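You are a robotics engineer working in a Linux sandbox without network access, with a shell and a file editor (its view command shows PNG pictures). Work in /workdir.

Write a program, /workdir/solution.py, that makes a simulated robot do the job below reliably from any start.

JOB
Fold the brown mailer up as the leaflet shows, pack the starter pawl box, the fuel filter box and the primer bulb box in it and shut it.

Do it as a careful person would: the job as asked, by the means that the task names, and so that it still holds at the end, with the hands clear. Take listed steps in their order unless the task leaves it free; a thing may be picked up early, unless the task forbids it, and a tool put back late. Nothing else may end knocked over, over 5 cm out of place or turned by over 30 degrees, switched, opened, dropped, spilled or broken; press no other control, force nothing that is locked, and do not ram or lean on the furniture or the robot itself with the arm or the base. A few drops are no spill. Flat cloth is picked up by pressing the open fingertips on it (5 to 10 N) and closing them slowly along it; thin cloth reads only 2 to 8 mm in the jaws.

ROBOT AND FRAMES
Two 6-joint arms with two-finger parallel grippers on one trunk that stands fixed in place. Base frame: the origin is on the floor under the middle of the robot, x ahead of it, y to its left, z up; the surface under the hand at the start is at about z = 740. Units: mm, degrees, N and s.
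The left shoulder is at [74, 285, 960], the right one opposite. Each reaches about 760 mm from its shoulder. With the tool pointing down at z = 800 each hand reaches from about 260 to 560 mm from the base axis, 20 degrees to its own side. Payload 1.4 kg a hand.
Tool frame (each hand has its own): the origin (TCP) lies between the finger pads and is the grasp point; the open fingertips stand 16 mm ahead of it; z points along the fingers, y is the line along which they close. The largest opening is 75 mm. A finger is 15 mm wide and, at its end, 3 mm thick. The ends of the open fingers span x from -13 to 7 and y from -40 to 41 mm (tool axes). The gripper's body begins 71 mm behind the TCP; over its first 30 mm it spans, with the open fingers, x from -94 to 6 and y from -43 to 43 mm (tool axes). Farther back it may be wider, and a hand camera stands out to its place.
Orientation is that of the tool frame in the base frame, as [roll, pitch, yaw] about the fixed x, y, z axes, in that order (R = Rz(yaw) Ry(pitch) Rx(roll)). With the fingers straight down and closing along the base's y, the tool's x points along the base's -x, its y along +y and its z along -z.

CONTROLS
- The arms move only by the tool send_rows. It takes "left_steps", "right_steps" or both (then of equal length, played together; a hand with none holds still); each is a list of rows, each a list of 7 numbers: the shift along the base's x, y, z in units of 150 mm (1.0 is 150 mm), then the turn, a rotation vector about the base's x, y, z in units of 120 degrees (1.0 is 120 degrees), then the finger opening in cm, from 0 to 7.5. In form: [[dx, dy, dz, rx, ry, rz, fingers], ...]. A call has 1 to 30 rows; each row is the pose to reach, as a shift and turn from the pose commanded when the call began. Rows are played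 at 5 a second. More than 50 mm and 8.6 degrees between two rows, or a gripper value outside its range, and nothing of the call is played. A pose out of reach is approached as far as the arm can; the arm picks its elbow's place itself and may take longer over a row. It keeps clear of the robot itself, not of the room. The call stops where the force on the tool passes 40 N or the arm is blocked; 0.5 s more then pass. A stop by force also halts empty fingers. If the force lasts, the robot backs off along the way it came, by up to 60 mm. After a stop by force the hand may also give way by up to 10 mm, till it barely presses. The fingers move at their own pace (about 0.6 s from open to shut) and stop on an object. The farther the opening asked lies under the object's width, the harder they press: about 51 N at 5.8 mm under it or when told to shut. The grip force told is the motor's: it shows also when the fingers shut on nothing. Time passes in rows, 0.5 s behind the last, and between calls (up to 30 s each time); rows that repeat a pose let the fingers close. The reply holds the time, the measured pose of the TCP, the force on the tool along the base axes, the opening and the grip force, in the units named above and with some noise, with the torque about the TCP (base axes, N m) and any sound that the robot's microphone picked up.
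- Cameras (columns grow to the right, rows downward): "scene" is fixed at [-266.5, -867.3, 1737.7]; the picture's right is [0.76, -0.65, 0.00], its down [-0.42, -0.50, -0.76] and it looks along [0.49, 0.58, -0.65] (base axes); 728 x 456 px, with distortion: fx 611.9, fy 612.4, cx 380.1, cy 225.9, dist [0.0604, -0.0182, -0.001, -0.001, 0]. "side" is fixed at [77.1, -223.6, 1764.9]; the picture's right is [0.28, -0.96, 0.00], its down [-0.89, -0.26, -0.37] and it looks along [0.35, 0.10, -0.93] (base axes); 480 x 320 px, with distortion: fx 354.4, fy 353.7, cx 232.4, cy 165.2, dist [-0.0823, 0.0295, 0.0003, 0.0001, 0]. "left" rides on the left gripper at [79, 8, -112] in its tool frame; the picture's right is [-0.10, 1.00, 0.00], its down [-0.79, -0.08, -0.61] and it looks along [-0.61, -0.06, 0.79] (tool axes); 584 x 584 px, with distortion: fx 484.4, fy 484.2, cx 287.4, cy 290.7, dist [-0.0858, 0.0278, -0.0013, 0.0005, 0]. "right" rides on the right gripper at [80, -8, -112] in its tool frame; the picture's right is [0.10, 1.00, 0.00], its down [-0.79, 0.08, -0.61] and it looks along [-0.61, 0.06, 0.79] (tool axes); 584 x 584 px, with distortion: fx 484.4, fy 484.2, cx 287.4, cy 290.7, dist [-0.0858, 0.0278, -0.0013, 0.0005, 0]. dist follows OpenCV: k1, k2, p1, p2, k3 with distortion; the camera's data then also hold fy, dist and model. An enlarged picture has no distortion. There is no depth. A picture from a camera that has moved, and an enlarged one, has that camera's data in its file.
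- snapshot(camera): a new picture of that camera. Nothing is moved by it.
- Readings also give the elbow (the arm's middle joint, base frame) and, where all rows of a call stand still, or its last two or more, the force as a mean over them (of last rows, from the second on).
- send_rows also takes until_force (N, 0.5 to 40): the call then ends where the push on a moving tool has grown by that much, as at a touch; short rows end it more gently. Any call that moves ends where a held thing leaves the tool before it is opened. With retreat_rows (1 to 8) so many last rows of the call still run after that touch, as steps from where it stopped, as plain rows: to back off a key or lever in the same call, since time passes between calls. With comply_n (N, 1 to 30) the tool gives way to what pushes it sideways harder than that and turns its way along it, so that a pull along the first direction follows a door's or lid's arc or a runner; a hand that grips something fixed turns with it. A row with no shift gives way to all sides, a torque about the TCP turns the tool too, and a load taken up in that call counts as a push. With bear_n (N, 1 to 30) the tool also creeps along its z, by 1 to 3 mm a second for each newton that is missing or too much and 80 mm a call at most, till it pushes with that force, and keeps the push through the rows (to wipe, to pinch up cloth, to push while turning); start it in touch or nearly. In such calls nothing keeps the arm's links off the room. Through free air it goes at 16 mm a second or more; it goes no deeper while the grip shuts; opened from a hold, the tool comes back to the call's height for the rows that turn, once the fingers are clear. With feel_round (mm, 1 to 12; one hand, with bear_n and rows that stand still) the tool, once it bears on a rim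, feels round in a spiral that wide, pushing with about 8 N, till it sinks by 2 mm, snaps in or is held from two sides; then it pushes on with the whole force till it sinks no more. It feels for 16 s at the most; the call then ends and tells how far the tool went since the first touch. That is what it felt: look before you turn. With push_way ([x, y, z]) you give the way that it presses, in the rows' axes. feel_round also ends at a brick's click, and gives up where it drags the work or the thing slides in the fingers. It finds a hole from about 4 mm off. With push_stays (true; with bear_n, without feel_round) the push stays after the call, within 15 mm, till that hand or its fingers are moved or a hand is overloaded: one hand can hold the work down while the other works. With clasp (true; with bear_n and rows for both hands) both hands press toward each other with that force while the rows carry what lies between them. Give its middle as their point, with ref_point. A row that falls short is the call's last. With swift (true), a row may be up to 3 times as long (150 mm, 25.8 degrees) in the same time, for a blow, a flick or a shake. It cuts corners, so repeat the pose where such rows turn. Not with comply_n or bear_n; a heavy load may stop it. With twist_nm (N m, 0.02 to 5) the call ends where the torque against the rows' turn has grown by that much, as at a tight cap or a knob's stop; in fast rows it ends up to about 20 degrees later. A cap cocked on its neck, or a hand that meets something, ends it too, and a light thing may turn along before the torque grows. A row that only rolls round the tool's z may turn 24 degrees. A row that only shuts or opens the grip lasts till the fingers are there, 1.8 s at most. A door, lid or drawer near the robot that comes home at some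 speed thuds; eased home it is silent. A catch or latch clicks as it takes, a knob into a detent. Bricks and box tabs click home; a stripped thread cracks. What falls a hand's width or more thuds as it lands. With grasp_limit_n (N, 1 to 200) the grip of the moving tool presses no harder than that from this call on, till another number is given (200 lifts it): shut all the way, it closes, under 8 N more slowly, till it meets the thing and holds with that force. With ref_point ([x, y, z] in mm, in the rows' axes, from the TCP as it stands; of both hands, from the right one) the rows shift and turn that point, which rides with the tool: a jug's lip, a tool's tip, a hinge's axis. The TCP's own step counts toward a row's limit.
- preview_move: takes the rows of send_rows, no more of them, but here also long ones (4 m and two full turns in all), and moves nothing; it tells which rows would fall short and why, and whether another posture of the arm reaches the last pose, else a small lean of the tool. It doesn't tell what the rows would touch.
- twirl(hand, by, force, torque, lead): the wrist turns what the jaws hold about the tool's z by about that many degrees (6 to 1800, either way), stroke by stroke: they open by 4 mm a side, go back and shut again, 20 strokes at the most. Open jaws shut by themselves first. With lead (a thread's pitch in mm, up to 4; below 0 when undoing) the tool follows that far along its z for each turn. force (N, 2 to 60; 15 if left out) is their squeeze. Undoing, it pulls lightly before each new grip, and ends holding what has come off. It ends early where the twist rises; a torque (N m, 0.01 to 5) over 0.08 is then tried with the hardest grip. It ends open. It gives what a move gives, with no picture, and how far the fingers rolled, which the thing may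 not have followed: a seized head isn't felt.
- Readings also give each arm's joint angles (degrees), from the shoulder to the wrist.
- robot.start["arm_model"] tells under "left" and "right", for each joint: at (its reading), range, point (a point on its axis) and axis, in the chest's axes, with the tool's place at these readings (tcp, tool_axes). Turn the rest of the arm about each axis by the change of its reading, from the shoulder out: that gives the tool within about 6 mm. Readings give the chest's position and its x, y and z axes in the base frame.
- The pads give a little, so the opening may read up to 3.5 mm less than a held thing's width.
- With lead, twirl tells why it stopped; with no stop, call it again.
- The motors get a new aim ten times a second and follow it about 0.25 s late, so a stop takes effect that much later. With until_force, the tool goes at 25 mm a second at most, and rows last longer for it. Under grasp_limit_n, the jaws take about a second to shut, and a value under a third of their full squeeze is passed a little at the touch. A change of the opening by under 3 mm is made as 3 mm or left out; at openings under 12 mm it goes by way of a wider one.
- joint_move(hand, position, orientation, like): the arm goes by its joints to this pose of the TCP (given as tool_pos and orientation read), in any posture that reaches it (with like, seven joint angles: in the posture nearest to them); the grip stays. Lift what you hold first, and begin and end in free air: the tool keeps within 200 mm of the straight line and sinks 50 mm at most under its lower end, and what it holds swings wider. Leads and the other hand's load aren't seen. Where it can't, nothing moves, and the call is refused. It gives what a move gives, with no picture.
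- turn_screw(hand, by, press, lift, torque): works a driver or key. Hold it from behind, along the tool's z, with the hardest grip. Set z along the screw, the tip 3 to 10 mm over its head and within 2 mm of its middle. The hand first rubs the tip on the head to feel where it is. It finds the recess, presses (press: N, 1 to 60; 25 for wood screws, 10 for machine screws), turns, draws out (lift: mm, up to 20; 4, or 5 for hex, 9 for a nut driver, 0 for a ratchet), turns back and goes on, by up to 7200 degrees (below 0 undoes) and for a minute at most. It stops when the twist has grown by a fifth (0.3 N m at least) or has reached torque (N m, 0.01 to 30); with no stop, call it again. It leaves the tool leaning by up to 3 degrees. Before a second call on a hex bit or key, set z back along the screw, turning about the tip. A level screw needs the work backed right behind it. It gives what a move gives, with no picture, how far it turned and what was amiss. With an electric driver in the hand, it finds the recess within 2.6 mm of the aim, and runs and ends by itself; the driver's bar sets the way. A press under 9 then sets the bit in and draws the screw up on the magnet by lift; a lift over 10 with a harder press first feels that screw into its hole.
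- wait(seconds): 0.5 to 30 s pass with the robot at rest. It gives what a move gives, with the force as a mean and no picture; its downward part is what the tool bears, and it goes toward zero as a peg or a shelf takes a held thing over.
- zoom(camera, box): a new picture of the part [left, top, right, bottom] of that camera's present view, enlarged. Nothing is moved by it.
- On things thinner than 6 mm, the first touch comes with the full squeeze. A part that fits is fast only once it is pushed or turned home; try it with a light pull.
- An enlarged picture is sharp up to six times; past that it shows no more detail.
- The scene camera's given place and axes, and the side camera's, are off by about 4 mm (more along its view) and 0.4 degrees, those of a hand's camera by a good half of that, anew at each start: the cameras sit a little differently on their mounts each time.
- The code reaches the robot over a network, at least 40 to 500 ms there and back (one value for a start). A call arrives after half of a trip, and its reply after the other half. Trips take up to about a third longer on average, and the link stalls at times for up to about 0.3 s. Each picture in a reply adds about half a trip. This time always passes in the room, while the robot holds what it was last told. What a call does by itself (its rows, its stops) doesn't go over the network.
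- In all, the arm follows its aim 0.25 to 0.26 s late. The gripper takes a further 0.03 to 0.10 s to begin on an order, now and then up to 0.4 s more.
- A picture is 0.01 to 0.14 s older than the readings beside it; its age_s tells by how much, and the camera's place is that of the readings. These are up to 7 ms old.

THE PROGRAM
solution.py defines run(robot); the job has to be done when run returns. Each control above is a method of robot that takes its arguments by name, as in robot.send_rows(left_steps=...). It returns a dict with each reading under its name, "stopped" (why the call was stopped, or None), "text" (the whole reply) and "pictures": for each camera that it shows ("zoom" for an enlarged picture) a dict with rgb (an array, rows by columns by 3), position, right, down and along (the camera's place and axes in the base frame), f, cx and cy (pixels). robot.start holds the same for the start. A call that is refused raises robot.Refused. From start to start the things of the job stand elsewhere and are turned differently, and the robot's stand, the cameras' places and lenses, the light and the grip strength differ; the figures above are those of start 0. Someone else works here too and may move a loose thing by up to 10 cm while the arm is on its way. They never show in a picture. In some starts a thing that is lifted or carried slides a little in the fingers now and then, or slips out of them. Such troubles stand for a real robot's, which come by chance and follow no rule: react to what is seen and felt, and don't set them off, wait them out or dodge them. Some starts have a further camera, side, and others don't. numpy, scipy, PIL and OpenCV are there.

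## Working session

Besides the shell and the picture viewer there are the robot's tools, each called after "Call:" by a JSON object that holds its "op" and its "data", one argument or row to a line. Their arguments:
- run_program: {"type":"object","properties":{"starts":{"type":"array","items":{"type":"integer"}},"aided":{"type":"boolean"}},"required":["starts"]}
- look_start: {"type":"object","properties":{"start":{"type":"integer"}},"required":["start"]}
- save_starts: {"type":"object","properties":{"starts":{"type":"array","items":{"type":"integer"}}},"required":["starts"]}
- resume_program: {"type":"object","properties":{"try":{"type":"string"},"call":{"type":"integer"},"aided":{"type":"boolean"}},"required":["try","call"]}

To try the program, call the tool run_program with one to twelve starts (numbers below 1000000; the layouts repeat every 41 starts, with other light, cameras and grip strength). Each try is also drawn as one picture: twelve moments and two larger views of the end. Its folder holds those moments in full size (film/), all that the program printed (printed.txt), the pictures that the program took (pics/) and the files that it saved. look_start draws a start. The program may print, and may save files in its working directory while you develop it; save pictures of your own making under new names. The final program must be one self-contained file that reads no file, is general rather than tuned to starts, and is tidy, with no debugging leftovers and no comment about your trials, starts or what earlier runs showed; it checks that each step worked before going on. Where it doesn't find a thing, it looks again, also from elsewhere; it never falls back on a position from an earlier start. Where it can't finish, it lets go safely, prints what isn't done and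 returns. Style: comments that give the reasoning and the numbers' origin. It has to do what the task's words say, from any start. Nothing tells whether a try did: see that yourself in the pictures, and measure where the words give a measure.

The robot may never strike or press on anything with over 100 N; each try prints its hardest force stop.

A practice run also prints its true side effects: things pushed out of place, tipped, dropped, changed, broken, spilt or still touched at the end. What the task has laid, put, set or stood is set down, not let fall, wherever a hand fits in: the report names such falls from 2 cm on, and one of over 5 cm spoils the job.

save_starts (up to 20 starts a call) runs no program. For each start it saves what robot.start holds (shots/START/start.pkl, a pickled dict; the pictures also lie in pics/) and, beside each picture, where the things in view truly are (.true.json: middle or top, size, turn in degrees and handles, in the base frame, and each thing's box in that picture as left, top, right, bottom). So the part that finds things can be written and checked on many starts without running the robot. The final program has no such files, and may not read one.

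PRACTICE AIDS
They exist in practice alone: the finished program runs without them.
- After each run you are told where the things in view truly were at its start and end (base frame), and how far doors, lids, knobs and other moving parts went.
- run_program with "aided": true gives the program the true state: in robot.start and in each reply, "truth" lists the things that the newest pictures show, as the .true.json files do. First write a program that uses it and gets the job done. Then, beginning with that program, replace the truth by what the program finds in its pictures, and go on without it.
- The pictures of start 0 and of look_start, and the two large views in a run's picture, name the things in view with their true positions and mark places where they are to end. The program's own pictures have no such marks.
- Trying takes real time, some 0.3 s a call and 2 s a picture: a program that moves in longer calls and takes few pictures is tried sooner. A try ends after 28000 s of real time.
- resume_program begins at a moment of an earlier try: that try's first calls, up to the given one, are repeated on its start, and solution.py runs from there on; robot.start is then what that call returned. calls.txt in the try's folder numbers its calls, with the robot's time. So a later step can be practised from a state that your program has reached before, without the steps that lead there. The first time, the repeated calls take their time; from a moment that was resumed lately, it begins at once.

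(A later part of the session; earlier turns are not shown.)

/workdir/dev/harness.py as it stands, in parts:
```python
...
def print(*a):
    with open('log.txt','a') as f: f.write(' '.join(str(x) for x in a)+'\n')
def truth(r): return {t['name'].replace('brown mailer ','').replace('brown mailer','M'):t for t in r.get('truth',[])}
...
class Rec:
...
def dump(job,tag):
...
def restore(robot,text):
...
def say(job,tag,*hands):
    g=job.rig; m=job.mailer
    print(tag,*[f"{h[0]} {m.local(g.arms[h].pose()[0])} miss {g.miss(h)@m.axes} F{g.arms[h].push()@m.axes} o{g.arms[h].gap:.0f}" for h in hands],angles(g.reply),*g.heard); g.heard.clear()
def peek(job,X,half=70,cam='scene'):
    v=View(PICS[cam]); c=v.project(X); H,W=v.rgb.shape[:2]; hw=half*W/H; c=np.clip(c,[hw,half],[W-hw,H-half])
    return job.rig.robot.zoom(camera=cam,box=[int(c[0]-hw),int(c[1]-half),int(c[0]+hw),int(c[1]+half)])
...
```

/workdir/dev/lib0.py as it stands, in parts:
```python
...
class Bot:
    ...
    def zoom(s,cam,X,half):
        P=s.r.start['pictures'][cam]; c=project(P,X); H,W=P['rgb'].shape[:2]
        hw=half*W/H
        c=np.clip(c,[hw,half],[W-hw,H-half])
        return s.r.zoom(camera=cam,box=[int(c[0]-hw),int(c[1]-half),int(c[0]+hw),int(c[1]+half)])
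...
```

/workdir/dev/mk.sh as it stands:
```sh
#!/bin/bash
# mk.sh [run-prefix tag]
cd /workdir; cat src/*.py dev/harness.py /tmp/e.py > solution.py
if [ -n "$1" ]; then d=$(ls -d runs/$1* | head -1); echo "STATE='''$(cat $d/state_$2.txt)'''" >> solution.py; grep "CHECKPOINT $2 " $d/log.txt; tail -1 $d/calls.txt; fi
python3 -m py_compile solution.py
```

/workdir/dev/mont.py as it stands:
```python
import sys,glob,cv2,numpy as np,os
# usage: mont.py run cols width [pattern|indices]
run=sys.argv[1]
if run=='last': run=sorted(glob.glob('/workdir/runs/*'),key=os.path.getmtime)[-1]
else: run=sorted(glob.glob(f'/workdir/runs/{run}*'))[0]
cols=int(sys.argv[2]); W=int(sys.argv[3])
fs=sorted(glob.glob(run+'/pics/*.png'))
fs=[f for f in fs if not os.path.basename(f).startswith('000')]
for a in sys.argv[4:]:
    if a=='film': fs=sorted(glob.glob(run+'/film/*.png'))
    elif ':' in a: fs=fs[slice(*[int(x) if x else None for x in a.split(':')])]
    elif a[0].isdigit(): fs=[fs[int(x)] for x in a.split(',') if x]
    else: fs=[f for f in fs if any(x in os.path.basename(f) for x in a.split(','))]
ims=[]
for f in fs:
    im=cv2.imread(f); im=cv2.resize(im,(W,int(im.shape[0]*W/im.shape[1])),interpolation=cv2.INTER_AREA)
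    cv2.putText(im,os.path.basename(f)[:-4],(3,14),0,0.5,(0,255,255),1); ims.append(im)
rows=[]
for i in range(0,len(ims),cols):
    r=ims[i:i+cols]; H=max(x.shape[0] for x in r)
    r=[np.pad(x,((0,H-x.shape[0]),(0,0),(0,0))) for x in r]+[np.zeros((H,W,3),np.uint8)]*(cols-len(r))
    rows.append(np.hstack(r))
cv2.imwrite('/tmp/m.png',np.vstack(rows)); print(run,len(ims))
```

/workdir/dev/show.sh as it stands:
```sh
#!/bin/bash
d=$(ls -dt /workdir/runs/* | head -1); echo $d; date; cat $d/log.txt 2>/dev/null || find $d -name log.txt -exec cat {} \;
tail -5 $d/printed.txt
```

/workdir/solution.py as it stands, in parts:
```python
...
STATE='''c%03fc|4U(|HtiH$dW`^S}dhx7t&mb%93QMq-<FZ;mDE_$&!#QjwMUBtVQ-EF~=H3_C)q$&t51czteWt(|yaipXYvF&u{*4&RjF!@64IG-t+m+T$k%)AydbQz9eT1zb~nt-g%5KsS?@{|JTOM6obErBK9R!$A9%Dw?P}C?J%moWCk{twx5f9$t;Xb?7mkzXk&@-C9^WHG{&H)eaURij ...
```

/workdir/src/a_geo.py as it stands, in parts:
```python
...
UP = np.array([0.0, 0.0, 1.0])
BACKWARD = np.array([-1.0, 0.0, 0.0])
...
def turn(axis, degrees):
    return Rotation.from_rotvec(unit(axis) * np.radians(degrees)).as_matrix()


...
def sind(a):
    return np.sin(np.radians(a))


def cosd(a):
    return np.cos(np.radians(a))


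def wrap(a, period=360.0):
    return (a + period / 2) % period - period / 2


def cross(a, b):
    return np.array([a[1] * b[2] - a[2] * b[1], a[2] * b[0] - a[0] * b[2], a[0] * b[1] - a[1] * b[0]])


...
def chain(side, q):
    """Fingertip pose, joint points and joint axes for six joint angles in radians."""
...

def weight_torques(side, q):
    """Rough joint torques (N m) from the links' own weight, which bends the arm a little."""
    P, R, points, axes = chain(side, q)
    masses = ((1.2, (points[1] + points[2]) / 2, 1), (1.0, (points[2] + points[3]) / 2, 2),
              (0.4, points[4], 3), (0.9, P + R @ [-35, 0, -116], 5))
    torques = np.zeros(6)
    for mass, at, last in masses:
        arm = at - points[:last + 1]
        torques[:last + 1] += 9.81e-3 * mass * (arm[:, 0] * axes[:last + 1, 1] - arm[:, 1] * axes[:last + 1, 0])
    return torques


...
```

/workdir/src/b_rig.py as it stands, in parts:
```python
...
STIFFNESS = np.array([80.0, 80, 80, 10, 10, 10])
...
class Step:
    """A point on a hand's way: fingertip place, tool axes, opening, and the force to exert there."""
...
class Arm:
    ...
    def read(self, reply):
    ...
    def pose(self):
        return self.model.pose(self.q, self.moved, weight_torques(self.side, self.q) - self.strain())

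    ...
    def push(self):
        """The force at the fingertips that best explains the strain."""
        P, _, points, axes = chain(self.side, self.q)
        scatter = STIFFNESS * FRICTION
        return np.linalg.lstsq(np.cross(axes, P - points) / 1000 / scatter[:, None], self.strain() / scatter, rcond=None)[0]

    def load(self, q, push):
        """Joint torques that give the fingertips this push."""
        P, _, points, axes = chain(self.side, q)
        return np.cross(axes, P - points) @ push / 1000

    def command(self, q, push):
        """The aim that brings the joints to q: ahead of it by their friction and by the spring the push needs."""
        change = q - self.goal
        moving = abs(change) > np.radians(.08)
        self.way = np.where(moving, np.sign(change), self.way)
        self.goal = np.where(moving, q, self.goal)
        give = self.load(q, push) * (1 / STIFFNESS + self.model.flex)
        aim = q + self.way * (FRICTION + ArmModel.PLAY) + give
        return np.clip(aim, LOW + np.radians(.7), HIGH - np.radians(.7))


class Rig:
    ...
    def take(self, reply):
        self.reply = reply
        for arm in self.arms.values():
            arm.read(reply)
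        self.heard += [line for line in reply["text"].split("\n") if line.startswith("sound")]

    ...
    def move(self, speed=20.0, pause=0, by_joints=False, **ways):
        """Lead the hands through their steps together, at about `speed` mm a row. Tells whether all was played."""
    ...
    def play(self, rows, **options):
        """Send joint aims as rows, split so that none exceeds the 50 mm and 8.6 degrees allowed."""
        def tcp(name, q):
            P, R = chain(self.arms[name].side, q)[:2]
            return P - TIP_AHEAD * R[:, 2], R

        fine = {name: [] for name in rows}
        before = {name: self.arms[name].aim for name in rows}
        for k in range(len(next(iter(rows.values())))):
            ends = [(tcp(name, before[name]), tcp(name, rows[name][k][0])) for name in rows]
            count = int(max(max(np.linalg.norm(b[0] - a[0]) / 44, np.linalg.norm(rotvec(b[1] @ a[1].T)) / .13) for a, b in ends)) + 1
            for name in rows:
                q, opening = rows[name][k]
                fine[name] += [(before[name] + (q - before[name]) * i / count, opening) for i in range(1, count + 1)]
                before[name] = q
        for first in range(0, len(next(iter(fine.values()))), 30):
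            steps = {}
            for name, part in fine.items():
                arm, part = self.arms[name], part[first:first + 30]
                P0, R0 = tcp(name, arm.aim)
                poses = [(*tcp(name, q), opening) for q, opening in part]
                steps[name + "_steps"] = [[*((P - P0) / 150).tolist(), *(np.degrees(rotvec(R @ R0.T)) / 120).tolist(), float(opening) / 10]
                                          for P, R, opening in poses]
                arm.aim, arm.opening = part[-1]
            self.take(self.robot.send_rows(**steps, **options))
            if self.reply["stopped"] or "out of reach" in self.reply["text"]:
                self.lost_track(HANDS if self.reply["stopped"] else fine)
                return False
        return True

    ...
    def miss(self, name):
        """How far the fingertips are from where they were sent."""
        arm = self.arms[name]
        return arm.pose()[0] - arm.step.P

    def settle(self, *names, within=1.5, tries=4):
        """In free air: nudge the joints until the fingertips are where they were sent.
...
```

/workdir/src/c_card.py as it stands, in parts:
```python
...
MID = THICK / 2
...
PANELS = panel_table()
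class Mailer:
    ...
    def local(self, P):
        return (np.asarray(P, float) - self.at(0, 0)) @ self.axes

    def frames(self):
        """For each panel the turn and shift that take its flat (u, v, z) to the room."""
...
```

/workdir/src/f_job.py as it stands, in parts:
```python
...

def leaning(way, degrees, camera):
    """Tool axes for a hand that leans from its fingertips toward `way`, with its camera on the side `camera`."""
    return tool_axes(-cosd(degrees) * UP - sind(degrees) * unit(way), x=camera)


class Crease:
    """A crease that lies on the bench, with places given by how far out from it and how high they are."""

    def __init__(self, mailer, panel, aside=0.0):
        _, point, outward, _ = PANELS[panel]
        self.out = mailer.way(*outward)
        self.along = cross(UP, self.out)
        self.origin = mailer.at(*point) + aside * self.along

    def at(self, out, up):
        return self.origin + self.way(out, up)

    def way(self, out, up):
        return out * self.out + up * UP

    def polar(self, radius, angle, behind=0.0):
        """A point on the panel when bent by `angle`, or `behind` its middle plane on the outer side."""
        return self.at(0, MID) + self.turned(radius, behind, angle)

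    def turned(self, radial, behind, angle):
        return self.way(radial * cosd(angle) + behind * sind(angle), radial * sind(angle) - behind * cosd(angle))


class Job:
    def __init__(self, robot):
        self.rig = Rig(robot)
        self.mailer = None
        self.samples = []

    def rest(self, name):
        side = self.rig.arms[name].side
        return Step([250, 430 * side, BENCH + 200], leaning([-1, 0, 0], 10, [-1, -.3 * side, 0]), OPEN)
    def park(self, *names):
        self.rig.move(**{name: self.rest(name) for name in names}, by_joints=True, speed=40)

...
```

```bash
cd /workdir; python3 - <<'E'
import re
p='src/a_geo.py'; s=open(p).read()
s=s.replace('''def weight_torques(side, q):''','''def body_clearance(side, q):
    """Room (mm) left before the robot refuses a pose as too near its own chest plate or column.

    The balls round the hand and the two boxes were fitted to preview_move's answers; they hold to about 7 mm.
    """
    P, R, points, _ = chain(side, q)
    balls = np.array([[90, 10 * side, -139, 48], [-12, 45, -72, 59], [-12, -45, -72, 59], [0, 37, -13, 47], [0, -37, -13, 47]])
    centres, radii = np.vstack([P + balls[:, :3] @ R.T, points[[4, 3]]]), np.r_[balls[:, 3], 69, 82]
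    return min((np.linalg.norm(np.maximum(np.maximum(low - centres, centres - high), 0), axis=1) - radii).min()
               for low, high in np.array([[[-200, -416, 814], [130, 416, 840]], [[-200, -40, 0], [5, 40, 2000]]]))


def weight_torques(side, q):''')
open(p,'w').write(s)
p='src/b_rig.py'; s=open(p).read()
s=s.replace('''    def command(self, q, push):''','''    def give(self, way):
        """How many mm the fingertips yield for each newton along this way."""
        torques = self.load(self.q, way)
        return 1000 * torques @ (torques * (1 / STIFFNESS + self.model.flex))

    def command(self, q, push):''')
s=s.replace('''        fine = {name: [] for name in rows}
''','''        for name, part in rows.items():
            room = min(body_clearance(self.arms[name].side, q) for q, _ in part)
            if room < 5:
                print("NEAR BODY", name, room)
        fine = {name: [] for name in rows}
''')
open(p,'w').write(s)
p='src/f_job.py'; s=open(p).read()
a=s.index('class Crease'); b=s.index('class Job')
s=s[:a]+'''class Crease:
    """A panel's crease. Places are given by how far out from it they are and how far above the parent's outer face."""

    def __init__(self, mailer, panel, aside=0.0):
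        parent, point, outward, _ = PANELS[panel]
        R, shift = mailer.frames()[parent]
        self.out, self.up = R @ [*outward, 0], R[:, 2]
        self.along = cross(self.up, self.out)
        self.origin = shift + R @ [*point, 0] + aside * self.along

    def at(self, out, up):
        return self.origin + self.way(out, up)

    def way(self, out, up):
        return out * self.out + up * self.up

    def polar(self, radius, angle, behind=0.0):
        """A point on the panel when bent by `angle`, or `behind` its middle plane on the outer side."""
        return self.at(0, MID) + self.turned(radius, behind, angle)

    def turned(self, radial, behind, angle):
        return self.way(radial * cosd(angle) + behind * sind(angle), radial * sind(angle) - behind * cosd(angle))

    def angle_at(self, P, behind=0.0):
        """How far the panel is bent when it touches P."""
        d = P - self.at(0, MID)
        out, up = d @ self.out, d @ self.up
        return wrap(np.degrees(np.arctan2(up, out) + np.arcsin(behind / max(np.hypot(out, up), 10))) - 90) + 90


'''+s[b:]
open(p,'w').write(s)
E
cat > src/g_fold.py <<'E'

    # ------------------------------------------------------------ basic moves on the card

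    def approach(self, name, P, R, opening, height=60.0, finger=0):
        """Come over P through free air and down to just above it."""
        self.rig.move(**{name: Step(P + height * UP, R, opening, finger=finger)}, by_joints=True, speed=35)
        self.rig.move(**{name: Step(P + 10 * UP, finger=finger)})
        self.rig.settle(name)

    def hold(self, name, P, R, push, opening=POKE, height=90.0):
        """Come down on P and keep pressing there, so that the mailer stays put."""
        self.approach(name, P, R, opening, height)
        self.rig.move(**{name: [Step(P), Step(P, push=push)]}, speed=12, pause=1)

    def crack(self, name, crease, radius, top, squeeze, lift):
        """Bend a flat flap up to `top` degrees by friction, so that it keeps a gap to the bench.

        One finger stands on the bench and presses its pad against the flap's cut edge. The pad must be nearly
        upright to meet the 3 mm edge at its foot; a lean of 4 degrees just keeps the other finger off the card.
        """
        rig, arm = self.rig, self.rig.arms[name]
        R = leaning(crease.out, 4, BACKWARD)
        outer = np.sign(R[:, 1] @ crease.out)
        self.approach(name, crease.at(radius + 10, 0), R, 70, finger=outer)
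        rig.move(**{name: [Step(crease.at(radius + 10, 0), push=-4 * UP, finger=outer),
                           Step(crease.at(radius, 0), push=crease.way(-squeeze, -4), finger=outer)]}, speed=8, pause=1)
        self.note('edge', name)
        for angle in np.arange(5, top + 20, 5):
            rig.move(**{name: Step(crease.polar(radius, angle, 1), push=crease.turned(-squeeze, -lift * min(1, .17 + angle / 15), angle), finger=outer)}, speed=10)
            P, R = arm.pose()
            tip = P + outer * arm.gap / 2 * R[:, 1]
            reached = crease.angle_at(tip, 1)
            self.note(f'crack {angle} {reached:.0f} r{np.linalg.norm(tip - crease.at(0, MID)):.1f}', name)
            if reached > top or rig.miss(name) @ crease.turned(1, 0, angle) < -12:
                break
        rig.move(**{name: [Step(crease.polar(radius, reached, 1), finger=outer), Step(crease.polar(radius + 20, reached), finger=outer)]})

    def sweep(self, name, crease, path, moment, most=14.0):
        """Push a panel round its crease. `path` lists radius, angle and tool axes.

        The arm is soft, so each step is sent with the force that the last one turned out to need.
        """
        rig, arm = self.rig, self.rig.arms[name]
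        for radius, angle, R in path:
            normal = crease.turned(0, -1, angle)
            rig.move(**{name: Step(crease.polar(radius, angle, TOUCH), R, push=moment / radius * normal)}, speed=14)
            lag = -rig.miss(name) @ normal
            self.note(f'sweep {radius:.0f} {angle:.0f} M{moment:.0f} lag {lag:.1f} at {crease.angle_at(arm.pose()[0], TOUCH):.0f}', name)
            moment = np.clip(moment + .7 * lag / arm.give(normal) * radius, 0, most * radius)
        return crease.angle_at(arm.pose()[0], TOUCH)
E
python3 - <<'E'
p='/workdir/src/f_job.py'; s=open(p).read()
s=s.replace('''def leaning(''','''POKE = 4.0  # the opening for pushing: nearly shut, but with no squeeze that could nip the card
TOUCH = 5.0  # from the middle of the fingertips to the middle plane of a panel that they push


def leaning(''',1)
open(p,'w').write(s)
E
cat > /tmp/e.py <<'E'
PICS={}
def run(robot):
    robot=Rec(robot); j=restore(robot,STATE); g=j.rig; m=j.mailer
    PICS['scene']=robot.snapshot(camera='scene')['pictures']['scene']
    robot.snapshot(camera='side')
    F,B='left','right'
    c=Crease(m,'front',aside=28); L=lambda t: leaning(c.out,t,BACKWARD)
    j.hold(B,c.at(-72,5),leaning(-c.out,50,BACKWARD),c.way(4,-24))
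    j.crack(F,c,63,38,12,6)
    g.move(**{F:[Step(c.at(85,50),L(45),POKE),Step(c.at(80,12))]})
    g.move(**{F:[Step(c.at(78,3),push=-2*UP),Step(c.at(50,3),push=c.way(-2,-2))]},speed=10); say(j,'under',F)
    j.sweep(F,c,[(48,a,L(np.interp(a,[60,130],[45,70]))) for a in (20,32,45,60,75,90,105,120,132,143,150,152)],300)
    P=g.arms[F].pose()[0]
    g.move(**{F:Step(P,push=c.way(-8,-19))},speed=12); say(j,'held',F)
    g.move(**{B:[Step(c.at(-72,5)),Step(c.at(-80,40)),Step(c.at(-130,90))]}); say(j,'off',F,B)
    t=Crease(m,'tuck',aside=-28); b=Crease(m,'back',aside=-28); K=lambda a: leaning(b.out,a,BACKWARD)
    j.crack(B,t,56.3,33,11,6)
    g.move(**{B:[Step(t.at(80,50),K(50),POKE),Step(t.at(74,12))]})
    g.move(**{B:[Step(t.at(72,3),push=-2*UP),Step(t.at(30,3),push=t.way(-2,-2))]},speed=10); say(j,'under',B)
    robot.snapshot(camera='side')
    j.sweep(B,b,[(r,a,K(50)) for r,a in ((203,8),(203,18),(203,30),(200,45),(195,60),(180,75),(140,85),(100,90),(70,95),(48,100),(48,112),(48,124),(48,135),(48,144),(48,150),(48,152))],200)
    robot.snapshot(camera='side'); peek(j,m.at(0,0,60),90)
    g.move(**{F:[Step(c.polar(48,a,TOUCH),push=c.turned(0,-f,a)) for a,f in ((145,5),(120,3),(95,1),(70,0))],B:[Step(b.polar(48,a,TOUCH),push=b.turned(0,-f,a)) for a,f in ((145,5),(120,3),(95,1),(70,0))]},speed=12)
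    say(j,'released',F,B)
    g.move(**{F:Step(c.at(90,90)),B:Step(b.at(110,90))})
    j.park(F,B)
    g.take(robot.snapshot(camera='side')); say(j,'end'); peek(j,m.at(0,0,60),90)
    dump(j,'walls')
E
dev/mk.sh 016 cal
```

```text
CHECKPOINT cal clock 90.5 calls 39
39 91.0 s snapshot
```

Call:
{"op": "resume_program", "data": {
  "try": "016_start2",
  "call": 38,
  "aided": true
}}

```text
start 2: the program crashed; ended at 192 s after 65 calls; force stops 1, the hardest at 40 N; side effects: none; picture: runs/030_start2/film.png
truly, at the start (base frame, mm): brown mailer middle [376.0, -56.0, 741.0], turned 164.0 degrees; starter pawl box middle [261.0, 216.0, 751.0], turned 105.0 degrees; brown mailer inside top [375.0, -60.0, 743.0], turned 164.0 degrees; fuel filter box middle [390.0, 234.0, 752.0], turned -103.0 degrees; primer bulb box middle [212.0, -384.0, 750.0], turned -133.0 degrees; brown mailer right front ear middle [285.0, 60.0, 741.0], turned to -0.0 degrees (shut 90.0, open 0.0); brown mailer back wall middle [352.0, -141.0, 741.0], turned to -0.0 degrees (shut 90.0, open 0.0); brown mailer lid middle [328.0, -224.0, 741.0], turned to -0.0 degrees (shut 90.0, open 0.0); brown mailer right back ear middle [237.0, -106.0, 741.0], turned to 0.0 degrees (shut 90.0, open 0.0); brown mailer right lid wing middle [222.0, -194.0, 741.0], turned to 0.0 degrees (shut 90.0, open 0.0); brown mailer front wall middle [400.0, 28.0, 741.0], turned to 0.0 degrees (shut 90.0, open 0.0); brown mailer right outer wall middle [251.0, -20.0, 741.0], turned to -0.0 degrees (shut 90.0, open 0.0); brown mailer tuck flap middle [305.0, -303.0, 741.0], turned to -0.0 degrees (shut 90.0, open 0.0); brown mailer right wall top middle [217.0, -11.0, 741.0], turned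 to 0.0 degrees (shut 90.0, open 0.0); brown mailer right inner wall middle [185.0, -1.0, 741.0], turned to 0.0 degrees (shut 90.0, open 0.0); brown mailer left lid wing middle [434.0, -255.0, 741.0], turned to 0.0 degrees (shut 90.0, open 0.0)
truly, at the end (base frame, mm): brown mailer middle [360.0, -91.0, 742.0], turned 166.0 degrees; starter pawl box middle [261.0, 216.0, 751.0], turned 105.0 degrees; brown mailer inside top [359.0, -94.0, 743.0], turned 166.0 degrees; fuel filter box middle [390.0, 234.0, 752.0], turned -103.0 degrees; primer bulb box middle [210.0, -396.0, 750.0], turned -133.0 degrees; brown mailer tuck flap middle [298.0, -340.0, 746.0], turned to 8.6 degrees (shut 90.0, open 0.0); brown mailer lid middle [318.0, -260.0, 742.0], turned to 0.3 degrees (shut 90.0, open 0.0); brown mailer right lid wing middle [211.0, -234.0, 742.0], turned to 0.8 degrees (shut 90.0, open 0.0); brown mailer left lid wing middle [425.0, -287.0, 742.0], turned to 0.9 degrees (shut 90.0, open 0.0); brown mailer back wall middle [339.0, -176.0, 742.0], turned to -0.4 degrees (shut 90.0, open 0.0); brown mailer right back ear middle [222.0, -146.0, 742.0], turned to 0.3 degrees (shut 90.0, open 0.0); brown mailer left back ear middle [455.0, -203.0, 742.0], turned to 1.0 degrees (shut 90.0, open 0.0); brown mailer right outer wall middle [233.0, -59.0, 742.0], turned to 0.2 degrees (shut 90.0, open 0.0); brown mailer right wall top middle [200.0, -51.0, 742.0], turned to 0.1 degrees (shut 90.0, open 0.0); brown mailer right inner wall middle [166.0, -43.0, 742.0], turned to 0.1 degrees (shut 90.0, open 0.0); brown mailer left outer wall middle [486.0, -122.0, 742.0], turned to 0.2 degrees (shut 90.0, open 0.0)
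truly, parts that move: brown mailer right front ear turns from 90 (shut) to 0 (open) degrees: -0 at the start, -0 to 0.2 on the way, 0.2 at the end; brown mailer back wall turns from 90 (shut) to 0 (open) degrees: -0 at the start, -0.4 to 1.1 on the way, -0.4 at the end; brown mailer lid turns from 90 (shut) to 0 (open) degrees: -0 at the start, -0.1 to 1.4 on the way, 0.3 at the end; brown mailer right back ear turns from 90 (shut) to 0 (open) degrees: 0 at the start, 0 to 0.3 on the way, 0.3 at the end; brown mailer right lid wing turns from 90 (shut) to 0 (open) degrees: 0 at the start, 0 to 0.8 on the way, 0.8 at the end; brown mailer front wall turns from 90 (shut) to 0 (open) degrees: 0 at the start, 0 to 19.7 on the way, 4.2 at the end; brown mailer right outer wall turns from 90 (shut) to 0 (open) degrees: -0 at the start, -0 to 0.4 on the way, 0.2 at the end; brown mailer tuck flap turns from 90 (shut) to 0 (open) degrees: -0 at the start, -0 to 23.9 on the way, 8.6 at the end
Traceback (most recent call last):
  File "solution.py", line 897, in run
    g.take(robot.snapshot(camera='side')); say(j,'end'); peek(j,m.at(0,0,60),90)
    ~~~~~~^^^^^^^^^^^^^^^^^^^^^^^^^^^^^^^
  File "solution.py", line 261, in take
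    arm.read(reply)
    ~~~~~~~~^^^^^^^
  File "solution.py", line 201, in read
    R = Rotation.from_euler("xyz", reply[self.name + "_orientation"], degrees=True).as_matrix()
                                   ~~~~~^^^^^^^^^^^^^^^^^^^^^^^^^^^^
KeyError: 'left_orientation'
```

```bash
cd /workdir; dev/show.sh | cut -c1-200; python3 dev/mont.py last 3 560
```

```text
/workdir/runs/030_start2
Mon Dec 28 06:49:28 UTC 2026
edge l [ 22.8 -86.7   2.1] miss [ 4.3 -0.8 -0.2] F[-0.1 11.5 -4.1] o71 M[376, -56, 741] 164.0 t0 
crack 5 3 r65.1 l [ 22.5 -87.2   6.2] miss [ 4.1 -1.5 -2.2] F[ 0.  11.5  2.7] o71 M[376, -56, 741] 164.0 t0 F=3.5
crack 10 10 r64.8 l [ 22.8 -86.1  13.9] miss [ 4.4 -1.   0.1] F[-0.2 12.3  2.8] o71 M[376, -56, 741] 164.0 t0 F=10.4
crack 15 36 r30.9 l [ 20.3 -48.9  25.1] miss [ 1.9 35.1  5.9] F[-0.2  6.7  2.2] o70 M[376, -56, 741] 164.0 t0 
under l [  28.7 -122.6    4. ] miss [  0.7 -16.1   1. ] F[-1.  9. -6.] o4 M[383, -50, 741] 165.0 t0 LO=0.7
sweep 48 20 M300 lag 6.0 at 15 l [  28.3 -122.5   13.8] miss [  0.3 -19.1   0.6] F[-0.5 10.5  1.4] o4 M[383, -50, 741] 165.0 t0 F=9.5 LO=0.7
sweep 48 32 M336 lag 9.3 at 24 l [  28.4 -119.3   23.9] miss [  0.4 -19.4   1.2] F[-0.6 12.4  1.2] o4 M[383, -50, 741] 165.0 t0 F=19.7 LO=0.7
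STOP stopped in row 2 (right hand): the force on the tool passed its limit at 40 N (the readings are from after the stop); the commanded pose is now the measured one []
sweep 48 45 M389 lag 0.0 at 79 l [ 35.5 -72.1  57.2] miss [0. 0. 0.] F[0. 0. 0.] o4 M[384, -45, 747] 166.0 t2 F=3.6 B=0.8 LO=1.0 LBe=0.9
sweep 48 60 M389 lag -29.9 at 88 l [ 33.5 -63.4  63.1] miss [ 5.5 21.5 22.6] F[-0.4  0.7  0.2] o4 M[383, -48, 743] 165.0 t1 F=3.6 B=1.0 LO=0.7 LBe=1.4
sweep 48 75 M185 lag -13.5 at 89 l [ 30.  -62.3  55.8] miss [ 2.  11.5  9.2] F[-0.2  0.2  0.4] o4 M[383, -48, 743] 165.0 t1 F=3.6 B=1.0 LO=0.7 LBe=1.4
sweep 48 90 M66 lag -3.5 at 94 l [ 30.4 -58.   49.8] miss [2.4 3.5 0.3] F[-0.1  0.1  0.1] o4 M[383, -48, 743] 165.0 t1 F=3.6 B=1.0 LO=0.7 LBe=1.4
sweep 48 105 M20 lag 0.5 at 104 l [ 29.3 -50.2  46.2] miss [ 1.3 -1.3 -2.9] F[-1.   1.3  0.3] o4 M[383, -48, 743] 165.0 t1 F=3.6 B=1.0 LO=0.7 LBe=1.4
sweep 48 120 M29 lag -1.2 at 122 l [ 29.1 -37.7  41.7] miss [ 1.1 -0.8 -3.9] F[0.  0.6 0.1] o4 M[383, -48, 743] 165.0 t1 F=3.6 B=1.0 LO=0.7 LBe=1.4
sweep 48 132 M7 lag -1.6 at 134 l [ 29.9 -29.6  36.6] miss [ 1.9 -1.5 -4. ] F[-1.4  1.5  0.6] o4 M[383, -48, 742] 165.0 t1 F=3.6 B=1.0 LO=0.7 LBe=1.4
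sweep 48 143 M0 lag -0.8 at 144 l [ 28.7 -23.1  32. ] miss [ 0.7 -1.9 -2.4] F[-1.2  1.8  0.3] o4 M[383, -48, 742] 165.0 t1 F=3.6 B=0.9 LO=0.7 LBe=1.4
sweep 48 150 M0 lag -1.2 at 151 l [ 29.  -19.1  27.6] miss [ 1.  -1.6 -2.3] F[-1.1  1.5  0.4] o4 M[383, -48, 742] 165.0 t1 F=3.6 B=0.9 LO=0.7 LBe=1.4
sweep 48 152 M0 lag -1.4 at 154 l [ 28.9 -18.5  25.8] miss [ 0.9 -2.  -2.6] F[-1.2  1.7  0.4] o4 M[383, -48, 742] 165.0 t1 F=3.6 B=0.9 LO=0.7 LBe=1.4
held l [ 32.3 -18.3   9. ] miss [  3.4   0.1 -16.9] F[ -1.2   4.  -14.8] o3 M[383, -49, 741] 165.0 t0 LO=0.6 LBe=1.4
off l [37.5 -5.6  8.3] miss [  8.6  12.8 -17.6] F[ -0.6  -2.  -14. ] o2 r [33.1 83.2 74.4] miss [  5.1   9.7 -15.6] F[-0.1  1.   4.9] o5 M[354, -103, 743] 165.0 t2 F=3.5 B=1.1 L=1.4 LBe=1.0
NEAR BODY right 0.0442507758677948
STOP None ["right hand out of reach, approached as far as the arm can: row 1 (row 1: the arm would meet the robot's body; short by 5.0 mm and 1.0 degrees)"]
edge r [ 41.  268.6  13. ] miss [0. 0. 0.] F[0. 0. 0.] o69 M[354, -103, 742] 165.0 t0 F=2.8 T=22.8 Lw=0.9
crack 5 3 r45.5 r [ 38.8 240.5   5.5] miss [  2.1 -10.9  -0.2] F[-0.2 -8.5 -0.1] o70 M[355, -102, 742] 165.0 t0 F=2.8 T=22.8 Rw=0.8 Lw=1.0
crack 10 4 r33.4 r [ 38.7 228.7   7.2] miss [  2.  -22.2  -3.5] F[-0.4 -5.6  8.9] o70 M[355, -102, 742] 165.0 t0 F=2.7 T=22.6 Rw=0.8 Lw=0.9
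STOP None ["right hand out of reach, approached as far as the arm can: row 4 (row 4: the arm would meet the robot's body; short by 6.0 mm and 1.0 degrees)"]
NEAR BODY right -28.49914496048453
STOP None ["right hand out of reach, approached as far as the arm can: row 1 (row 1: the arm would meet the robot's body; short by 16.0 mm and 6.0 degrees)"]
NEAR BODY right 4.055606709008572
STOP None ["right hand out of reach, approached as far as the arm can: row 1 (row 1: the arm would meet the robot's body; short by 10.0 mm and 0.0 degrees)"]
under r [ 30.3 254.3   2.3] miss [0. 0. 0.] F[0. 0. 0.] o4 M[355, -102, 742] 165.0 t0 F=2.7 T=22.6 Rw=0.8 Lw=0.9
NEAR BODY right -24.96179867903058
STOP None ["right hand out of reach, approached as far as the arm can: row 1 (row 1: the arm would meet the robot's body; short by 4.0 mm and 5.0 degrees)"]
sweep 203 8 M200 lag 0.0 at 2 r [ 30.3 254.4   2.3] miss [0. 0. 0.] F[0. 0. 0.] o4 M[355, -102, 742] 165.0 t0 F=2.7 T=22.5 Rw=0.8 Lw=0.9
NEAR BODY right -9.111785566208432
STOP None ["right hand out of reach, approached as far as the arm can: row 1 (row 1: the arm would meet the robot's body; short by 6.0 mm and 4.0 degrees)"]
sweep 203 18 M200 lag 0.0 at 2 r [ 30.3 255.    2.6] miss [0. 0. 0.] F[0. 0. 0.] o4 M[355, -102, 742] 165.0 t0 F=2.7 T=22.5 Rw=0.8 Lw=0.9
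sweep 203 30 M200 lag 5.4 at 28 r [ 41.4 226.5  87.6] miss [ 13.4  -8.3 -11.1] F[-0.1  4.6  5.5] o3 M[355, -102, 742] 165.0 t0 F=2.5 T=8.6 Rw=0.8 Lw=0.9
sweep 200 45 M361 lag -2.2 at 46 r [ 42.8 190.7 131.8] miss [ 14.8 -10.7  -7.6] F[0.3 6.2 5.8] o3 M[355, -102, 742] 165.0 t0 F=2.5 T=8.6 Rw=0.8
sweep 195 60 M296 lag -6.0 at 62 r [ 40.  147.9 161.8] miss [ 12.  -10.4  -6.1] F[1.1 6.7 2.4] o3 M[355, -102, 742] 165.0 t0 F=2.5 Rw=0.8
sweep 180 75 M96 lag -3.6 at 76 r [ 43.1 101.1 162.5] miss [ 15.1  -6.8 -11.5] F[1.  7.4 1.4] o3 M[355, -102, 742] 165.0 t0 F=2.5
sweep 140 85 M0 lag -3.5 at 87 r [ 42.2  68.9 126.2] miss [ 14.2  -4.8 -14.4] F[ 1.7  7.5 -0.1] o3 M[355, -102, 742] 165.0 t0 F=2.5
sweep 100 90 M0 lag -5.4 at 94 r [41.7 56.1 87.2] miss [ 13.7  -5.4 -14.3] F[ 1.6  8.  -0.2] o3 M[355, -101, 742] 165.0 t0 F=2.5 LBe=1.0
sweep 70 95 M0 lag -6.2 at 101 r [42.7 50.5 56.6] miss [ 14.7  -4.9 -15. ] F[ 1.8  8.2 -0.5] o3 M[355, -101, 742] 165.0 t0 F=2.5 LBe=1.0
sweep 48 100 M0 lag -6.8 at 112 r [43.7 48.9 34.3] miss [ 15.7  -4.2 -15.3] F[ 1.7  7.6 -0.8] o3 M[355, -101, 742] 165.0 t0 F=2.5 LBe=1.0
sweep 48 112 M0 lag -9.9 at 128 r [42.1 38.6 32.8] miss [ 14.1  -4.5 -15.1] F[ 1.4  6.7 -1.2] o3 M[355, -101, 742] 165.0 t0 F=2.5 LBe=1.0
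sweep 48 124 M0 lag -11.5 at 141 r [42.5 29.6 29.7] miss [ 14.5  -4.2 -14.4] F[ 1.1  5.9 -1.6] o3 M[355, -101, 742] 165.0 t0 F=2.5 LBe=1.0
sweep 48 135 M0 lag -13.4 at 153 r [42.3 21.3 24.8] miss [ 14.3  -4.8 -14.2] F[ 0.9  6.9 -0.9] o3 M[355, -101, 742] 165.0 t0 F=2.5 LBe=1.0
sweep 48 144 M0 lag -14.0 at 162 r [42.1 16.6 19.4] miss [ 14.1  -4.  -14.4] F[ 1.   6.1 -1.4] o3 M[355, -101, 742] 165.0 t0 F=2.5 LBe=1.0
sweep 48 150 M0 lag -15.1 at 168 r [40.1 11.4 15.9] miss [ 12.1  -6.  -13.9] F[ 1.3  7.2 -1.7] o3 M[355, -101, 742] 165.0 t0 F=2.5 LBe=1.0
sweep 48 152 M0 lag -15.1 at 170 r [40.3 10.8 14.4] miss [ 12.3  -5.7 -14. ] F[ 1.3  6.7 -2. ] o3 M[355, -101, 742] 165.0 t0 F=2.5 LBe=1.0
released l [ 29.5 -79.1  42.2] miss [ 1.5 -1.4 -2.7] F[-0.7  0.4  0.1] o4 r [41.8 72.1 29.5] miss [ 13.8  -5.5 -15.4] F[ 2.6 12.3  2.9] o3 M[360, -91, 742] 166.0 t0 F=4.2 LBe=1.0 Rw=0.8
    ~~~~~~~~^^^^^^^
  File "solution.py", line 201, in read
    R = Rotation.from_euler("xyz", reply[self.name + "_orientation"], degrees=True).as_matrix()
                                   ~~~~~^^^^^^^^^^^^^^^^^^^^^^^^^^^^
KeyError: 'left_orientation'
/workdir/runs/030_start2 6
```

```bash
cd /workdir; cat > /tmp/e.py <<'E'
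PICS={}
def run(robot):
    robot=Rec(robot); j=restore(robot,STATE); g=j.rig; m=j.mailer
    PICS['scene']=robot.snapshot(camera='scene')['pictures']['scene']
    robot.snapshot(camera='side')
    W,H='left','right'; a=g.arms[W]
    c=Crease(m,'front',aside=28)
    j.hold(H,c.at(-80,5),leaning(-c.out,50,BACKWARD),c.way(2,-24))
    def tell(tag,f):
        P,R=a.pose(); tip=P+f*a.gap/2*R[:,1]; th=truth(g.reply)['front wall']['now']; F=a.push()
        rad=-F@c.turned(1,0,th); tan=F@c.turned(0,-1,th)
        print(tag,f"th {th:.1f} z-63sin {m.local(tip)[2]-63*sind(th):.2f} r {np.linalg.norm(tip-c.at(0,MID)):.1f} rad {rad:.1f} tan {tan:.1f} ratio {tan/rad:.2f}")
        return th
    for lean,down,pitch in ((4,4,0),(4,14,0),(4,4,15),(4,4,-15),(2.6,4,0),(8,4,0),(45,4,0)):
        R=turn(c.out,pitch)@leaning(c.out,lean,BACKWARD); f=np.sign(R[:,1]@c.out) if lean<20 else 0
        print('== lean',lean,'down',down,'pitch',pitch)
        j.approach(W,c.at(75,0),R,70 if lean<20 else POKE,30,f)
        g.move(**{W:[Step(c.at(75,0),push=-down*UP,finger=f),Step(c.at(65,0),push=c.way(-12,-down),finger=f)]},speed=8,pause=1); tell('edge',f)
        if down==4 and pitch==0 and lean in(4,45): robot.snapshot(camera=W); robot.zoom(camera=W,box=[0,140,300,440]); robot.zoom(camera=W,box=[284,140,584,440])
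        g.move(**{W:[Step(c.polar(65,t,1),push=c.turned(-12,-l,t),finger=f) for t,l in ((4,2.5),(9,4.5))]},speed=6); tell('up',f)
        for S in (10,8.5,7.5,6.5,5.5,4.5,3.5):
            g.move(**{W:Step(c.polar(65,9,1),push=c.turned(-S,-4.5,9),finger=f)},pause=1)
            if tell(f'  S{S}',f)<2: break
        g.move(**{W:[Step(c.polar(65,9,1)+10*UP,finger=f),Step(c.at(75,30),finger=f)]})
    g.move(**{H:[Step(c.at(-80,5)),Step(c.at(-80,25))]}); say(j,'free',H)
    g.move(**{H:Step(c.at(-80,60))}); say(j,'free',H)
E
dev/mk.sh 016 cal
```

```text
CHECKPOINT cal clock 90.5 calls 39
39 91.0 s snapshot
```

Call:
{"op": "resume_program", "data": {
  "try": "016_start2",
  "call": 38,
  "aided": true
}}

```text
start 2: the program ran to its end; ended at 206 s after 74 calls; force stops 1, the hardest at 40 N; side effects: none; picture: runs/031_start2/film.png
truly, at the start (base frame, mm): brown mailer middle [376.0, -56.0, 741.0], turned 164.0 degrees; starter pawl box middle [261.0, 216.0, 751.0], turned 105.0 degrees; brown mailer inside top [375.0, -60.0, 743.0], turned 164.0 degrees; fuel filter box middle [390.0, 234.0, 752.0], turned -103.0 degrees; primer bulb box middle [212.0, -384.0, 750.0], turned -133.0 degrees; brown mailer right front ear middle [285.0, 60.0, 741.0], turned to -0.0 degrees (shut 90.0, open 0.0); brown mailer back wall middle [352.0, -141.0, 741.0], turned to -0.0 degrees (shut 90.0, open 0.0); brown mailer lid middle [328.0, -224.0, 741.0], turned to -0.0 degrees (shut 90.0, open 0.0); brown mailer right back ear middle [237.0, -106.0, 741.0], turned to 0.0 degrees (shut 90.0, open 0.0); brown mailer right lid wing middle [222.0, -194.0, 741.0], turned to 0.0 degrees (shut 90.0, open 0.0); brown mailer front wall middle [400.0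, 28.0, 741.0], turned to 0.0 degrees (shut 90.0, open 0.0); brown mailer right outer wall middle [251.0, -20.0, 741.0], turned to -0.0 degrees (shut 90.0, open 0.0); brown mailer tuck flap middle [305.0, -303.0, 741.0], turned to -0.0 degrees (shut 90.0, open 0.0); brown mailer right wall top middle [217.0, -11.0, 741.0], turned to 0.0 degrees (shut 90.0, open 0.0); brown mailer right inner wall middle [185.0, -1.0, 741.0], turned to 0.0 degrees (shut 90.0, open 0.0); brown mailer left lid wing middle [434.0, -255.0, 741.0], turned to 0.0 degrees (shut 90.0, open 0.0)
truly, at the end (base frame, mm): brown mailer middle [369.0, -60.0, 742.0], turned 164.0 degrees; starter pawl box middle [261.0, 216.0, 751.0], turned 105.0 degrees; brown mailer inside top [368.0, -64.0, 743.0], turned 164.0 degrees; fuel filter box middle [390.0, 234.0, 752.0], turned -103.0 degrees; primer bulb box middle [212.0, -384.0, 750.0], turned -133.0 degrees; brown mailer front wall middle [393.0, 24.0, 742.0], turned to 0.2 degrees (shut 90.0, open 0.0); brown mailer back wall middle [345.0, -145.0, 742.0], turned to 0.0 degrees (shut 90.0, open 0.0); brown mailer right back ear middle [230.0, -111.0, 742.0], turned to 0.1 degrees (shut 90.0, open 0.0); brown mailer right front ear middle [277.0, 56.0, 742.0], turned to 0.3 degrees (shut 90.0, open 0.0); brown mailer right outer wall middle [244.0, -25.0, 742.0], turned to 0.1 degrees (shut 90.0, open 0.0); brown mailer lid middle [321.0, -228.0, 742.0], turned to -0.0 degrees (shut 90.0, open 0.0); brown mailer right wall top middle [210.0, -15.0, 742.0], turned to -0.0 degrees (shut 90.0, open 0.0); brown mailer left front ear middle [508.0, -9.0, 742.0], turned to 1.2 degrees (shut 90.0, open 0.0); brown mailer right lid wing middle [215.0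, -198.0, 742.0], turned to 0.0 degrees (shut 90.0, open 0.0); brown mailer left back ear middle [461.0, -176.0, 742.0], turned to 1.3 degrees (shut 90.0, open 0.0); brown mailer left outer wall middle [494.0, -95.0, 742.0], turned to 0.5 degrees (shut 90.0, open 0.0)
truly, parts that move: brown mailer right front ear turns from 90 (shut) to 0 (open) degrees: -0 at the start, -0 to 0.6 on the way, 0.3 at the end; brown mailer back wall turns from 90 (shut) to 0 (open) degrees: -0 at the start, -0.1 to 2.2 on the way, 0 at the end; brown mailer lid turns from 90 (shut) to 0 (open) degrees: -0 at the start, -0 to 0.1 on the way, -0 at the end; brown mailer right back ear turns from 90 (shut) to 0 (open) degrees: 0 at the start, 0 to 0.2 on the way, 0.1 at the end; brown mailer right lid wing turns from 90 (shut) to 0 (open) degrees: 0 at the start, 0 to 0 on the way, 0 at the end; brown mailer front wall turns from 90 (shut) to 0 (open) degrees: 0 at the start, 0 to 9.6 on the way, 0.2 at the end; brown mailer right outer wall turns from 90 (shut) to 0 (open) degrees: -0 at the start, -0.1 to 0.3 on the way, 0.1 at the end; brown mailer tuck flap turns from 90 (shut) to 0 (open) degrees: -0 at the start, -0 to -0 on the way, -0 at the end
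```

```bash
cd /workdir; dev/show.sh | cut -c1-200; python3 dev/mont.py last 3 500 left,zoom
```

```text
/workdir/runs/031_start2
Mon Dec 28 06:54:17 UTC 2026
STOP stopped in row 8 (right hand): the force on the tool passed its limit at 40 N (the readings are from after the stop); the commanded pose is now the measured one []
== lean 4 down 4 pitch 0
edge th 1.8 z-63sin -1.88 r 64.7 rad 11.5 tan -3.0 ratio -0.26
up th 9.1 z-63sin -0.48 r 62.8 rad 10.8 tan 5.5 ratio 0.51
  S10 th 9.1 z-63sin 0.72 r 62.4 rad 8.9 tan 4.8 ratio 0.54
  S8.5 th 9.3 z-63sin 2.47 r 62.5 rad 7.8 tan 3.7 ratio 0.48
  S7.5 th 9.3 z-63sin 3.55 r 62.4 rad 7.0 tan 3.3 ratio 0.47
  S6.5 th 9.3 z-63sin 3.97 r 62.3 rad 6.0 tan 3.0 ratio 0.49
  S5.5 th 9.2 z-63sin 4.62 r 62.3 rad 5.0 tan 2.8 ratio 0.55
  S4.5 th 9.2 z-63sin 5.05 r 62.2 rad 4.2 tan 2.5 ratio 0.59
  S3.5 th 9.1 z-63sin 4.90 r 61.9 rad 3.1 tan 2.8 ratio 0.93
== lean 4 down 14 pitch 0
edge th 0.0 z-63sin 0.16 r 71.3 rad 12.3 tan -11.5 ratio -0.94
up th 8.9 z-63sin 0.72 r 62.6 rad 10.6 tan 6.1 ratio 0.58
  S10 th 9.0 z-63sin 1.71 r 62.4 rad 8.8 tan 5.4 ratio 0.62
  S8.5 th 9.0 z-63sin 2.58 r 62.2 rad 7.4 tan 4.9 ratio 0.66
  S7.5 th 0.1 z-63sin 23.93 r 27.6 rad 0.5 tan 0.7 ratio 1.34
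== lean 4 down 4 pitch 15
edge th -0.0 z-63sin 1.90 r 60.7 rad 11.3 tan -4.1 ratio -0.36
up th 0.0 z-63sin 25.00 r 26.3 rad -0.1 tan 0.8 ratio -10.05
  S10 th 0.0 z-63sin 27.34 r 27.4 rad -0.2 tan 0.5 ratio -2.52
== lean 4 down 4 pitch -15
edge th -0.0 z-63sin 1.68 r 63.7 rad 11.3 tan -4.8 ratio -0.42
up th 6.9 z-63sin 1.35 r 62.9 rad 10.7 tan 4.7 ratio 0.44
  S10 th 7.8 z-63sin 2.25 r 62.5 rad 9.0 tan 3.9 ratio 0.43
  S8.5 th 0.0 z-63sin 16.65 r 35.1 rad 3.1 tan 3.3 ratio 1.07
== lean 2.6 down 4 pitch 0
edge th 0.1 z-63sin 0.17 r 62.6 rad 11.5 tan -4.4 ratio -0.38
up th 9.6 z-63sin 0.88 r 61.7 rad 11.0 tan 4.7 ratio 0.43
  S10 th 9.6 z-63sin 1.93 r 61.3 rad 9.1 tan 4.5 ratio 0.49
  S8.5 th 0.1 z-63sin 17.24 r 19.4 rad 0.5 tan 2.3 ratio 4.84
== lean 8 down 4 pitch 0
edge th 0.0 z-63sin 0.45 r 62.5 rad 11.0 tan -3.3 ratio -0.30
up th 0.4 z-63sin 32.02 r 33.5 rad 0.3 tan 0.6 ratio 1.85
  S10 th 0.4 z-63sin 31.91 r 32.4 rad -0.0 tan 0.0 ratio -2.47
== lean 45 down 4 pitch 0
edge th -0.0 z-63sin 4.49 r 57.3 rad 8.4 tan -1.6 ratio -0.19
up th 0.3 z-63sin 44.74 r 49.4 rad 0.0 tan 0.3 ratio 6.40
  S10 th 0.3 z-63sin 44.65 r 49.6 rad -0.0 tan 0.0 ratio -1.17
free r [31.7 30.1 14.3] miss [  3.7   6.6 -10.7] F[-0.3  0.5  3.1] o5 M[372, -60, 748] 164.0 t3 LO=3.5 RFe=0.6 LFe=3.2 LBe=3.2
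free r [35.3 33.1 46.2] miss [  7.3   9.6 -13.8] F[-0.5 -0.1  3. ] o5 M[369, -60, 742] 164.0 t0 LO=0.5 LFe=1.2 LBe=1.3
/workdir/runs/031_start2 6
```

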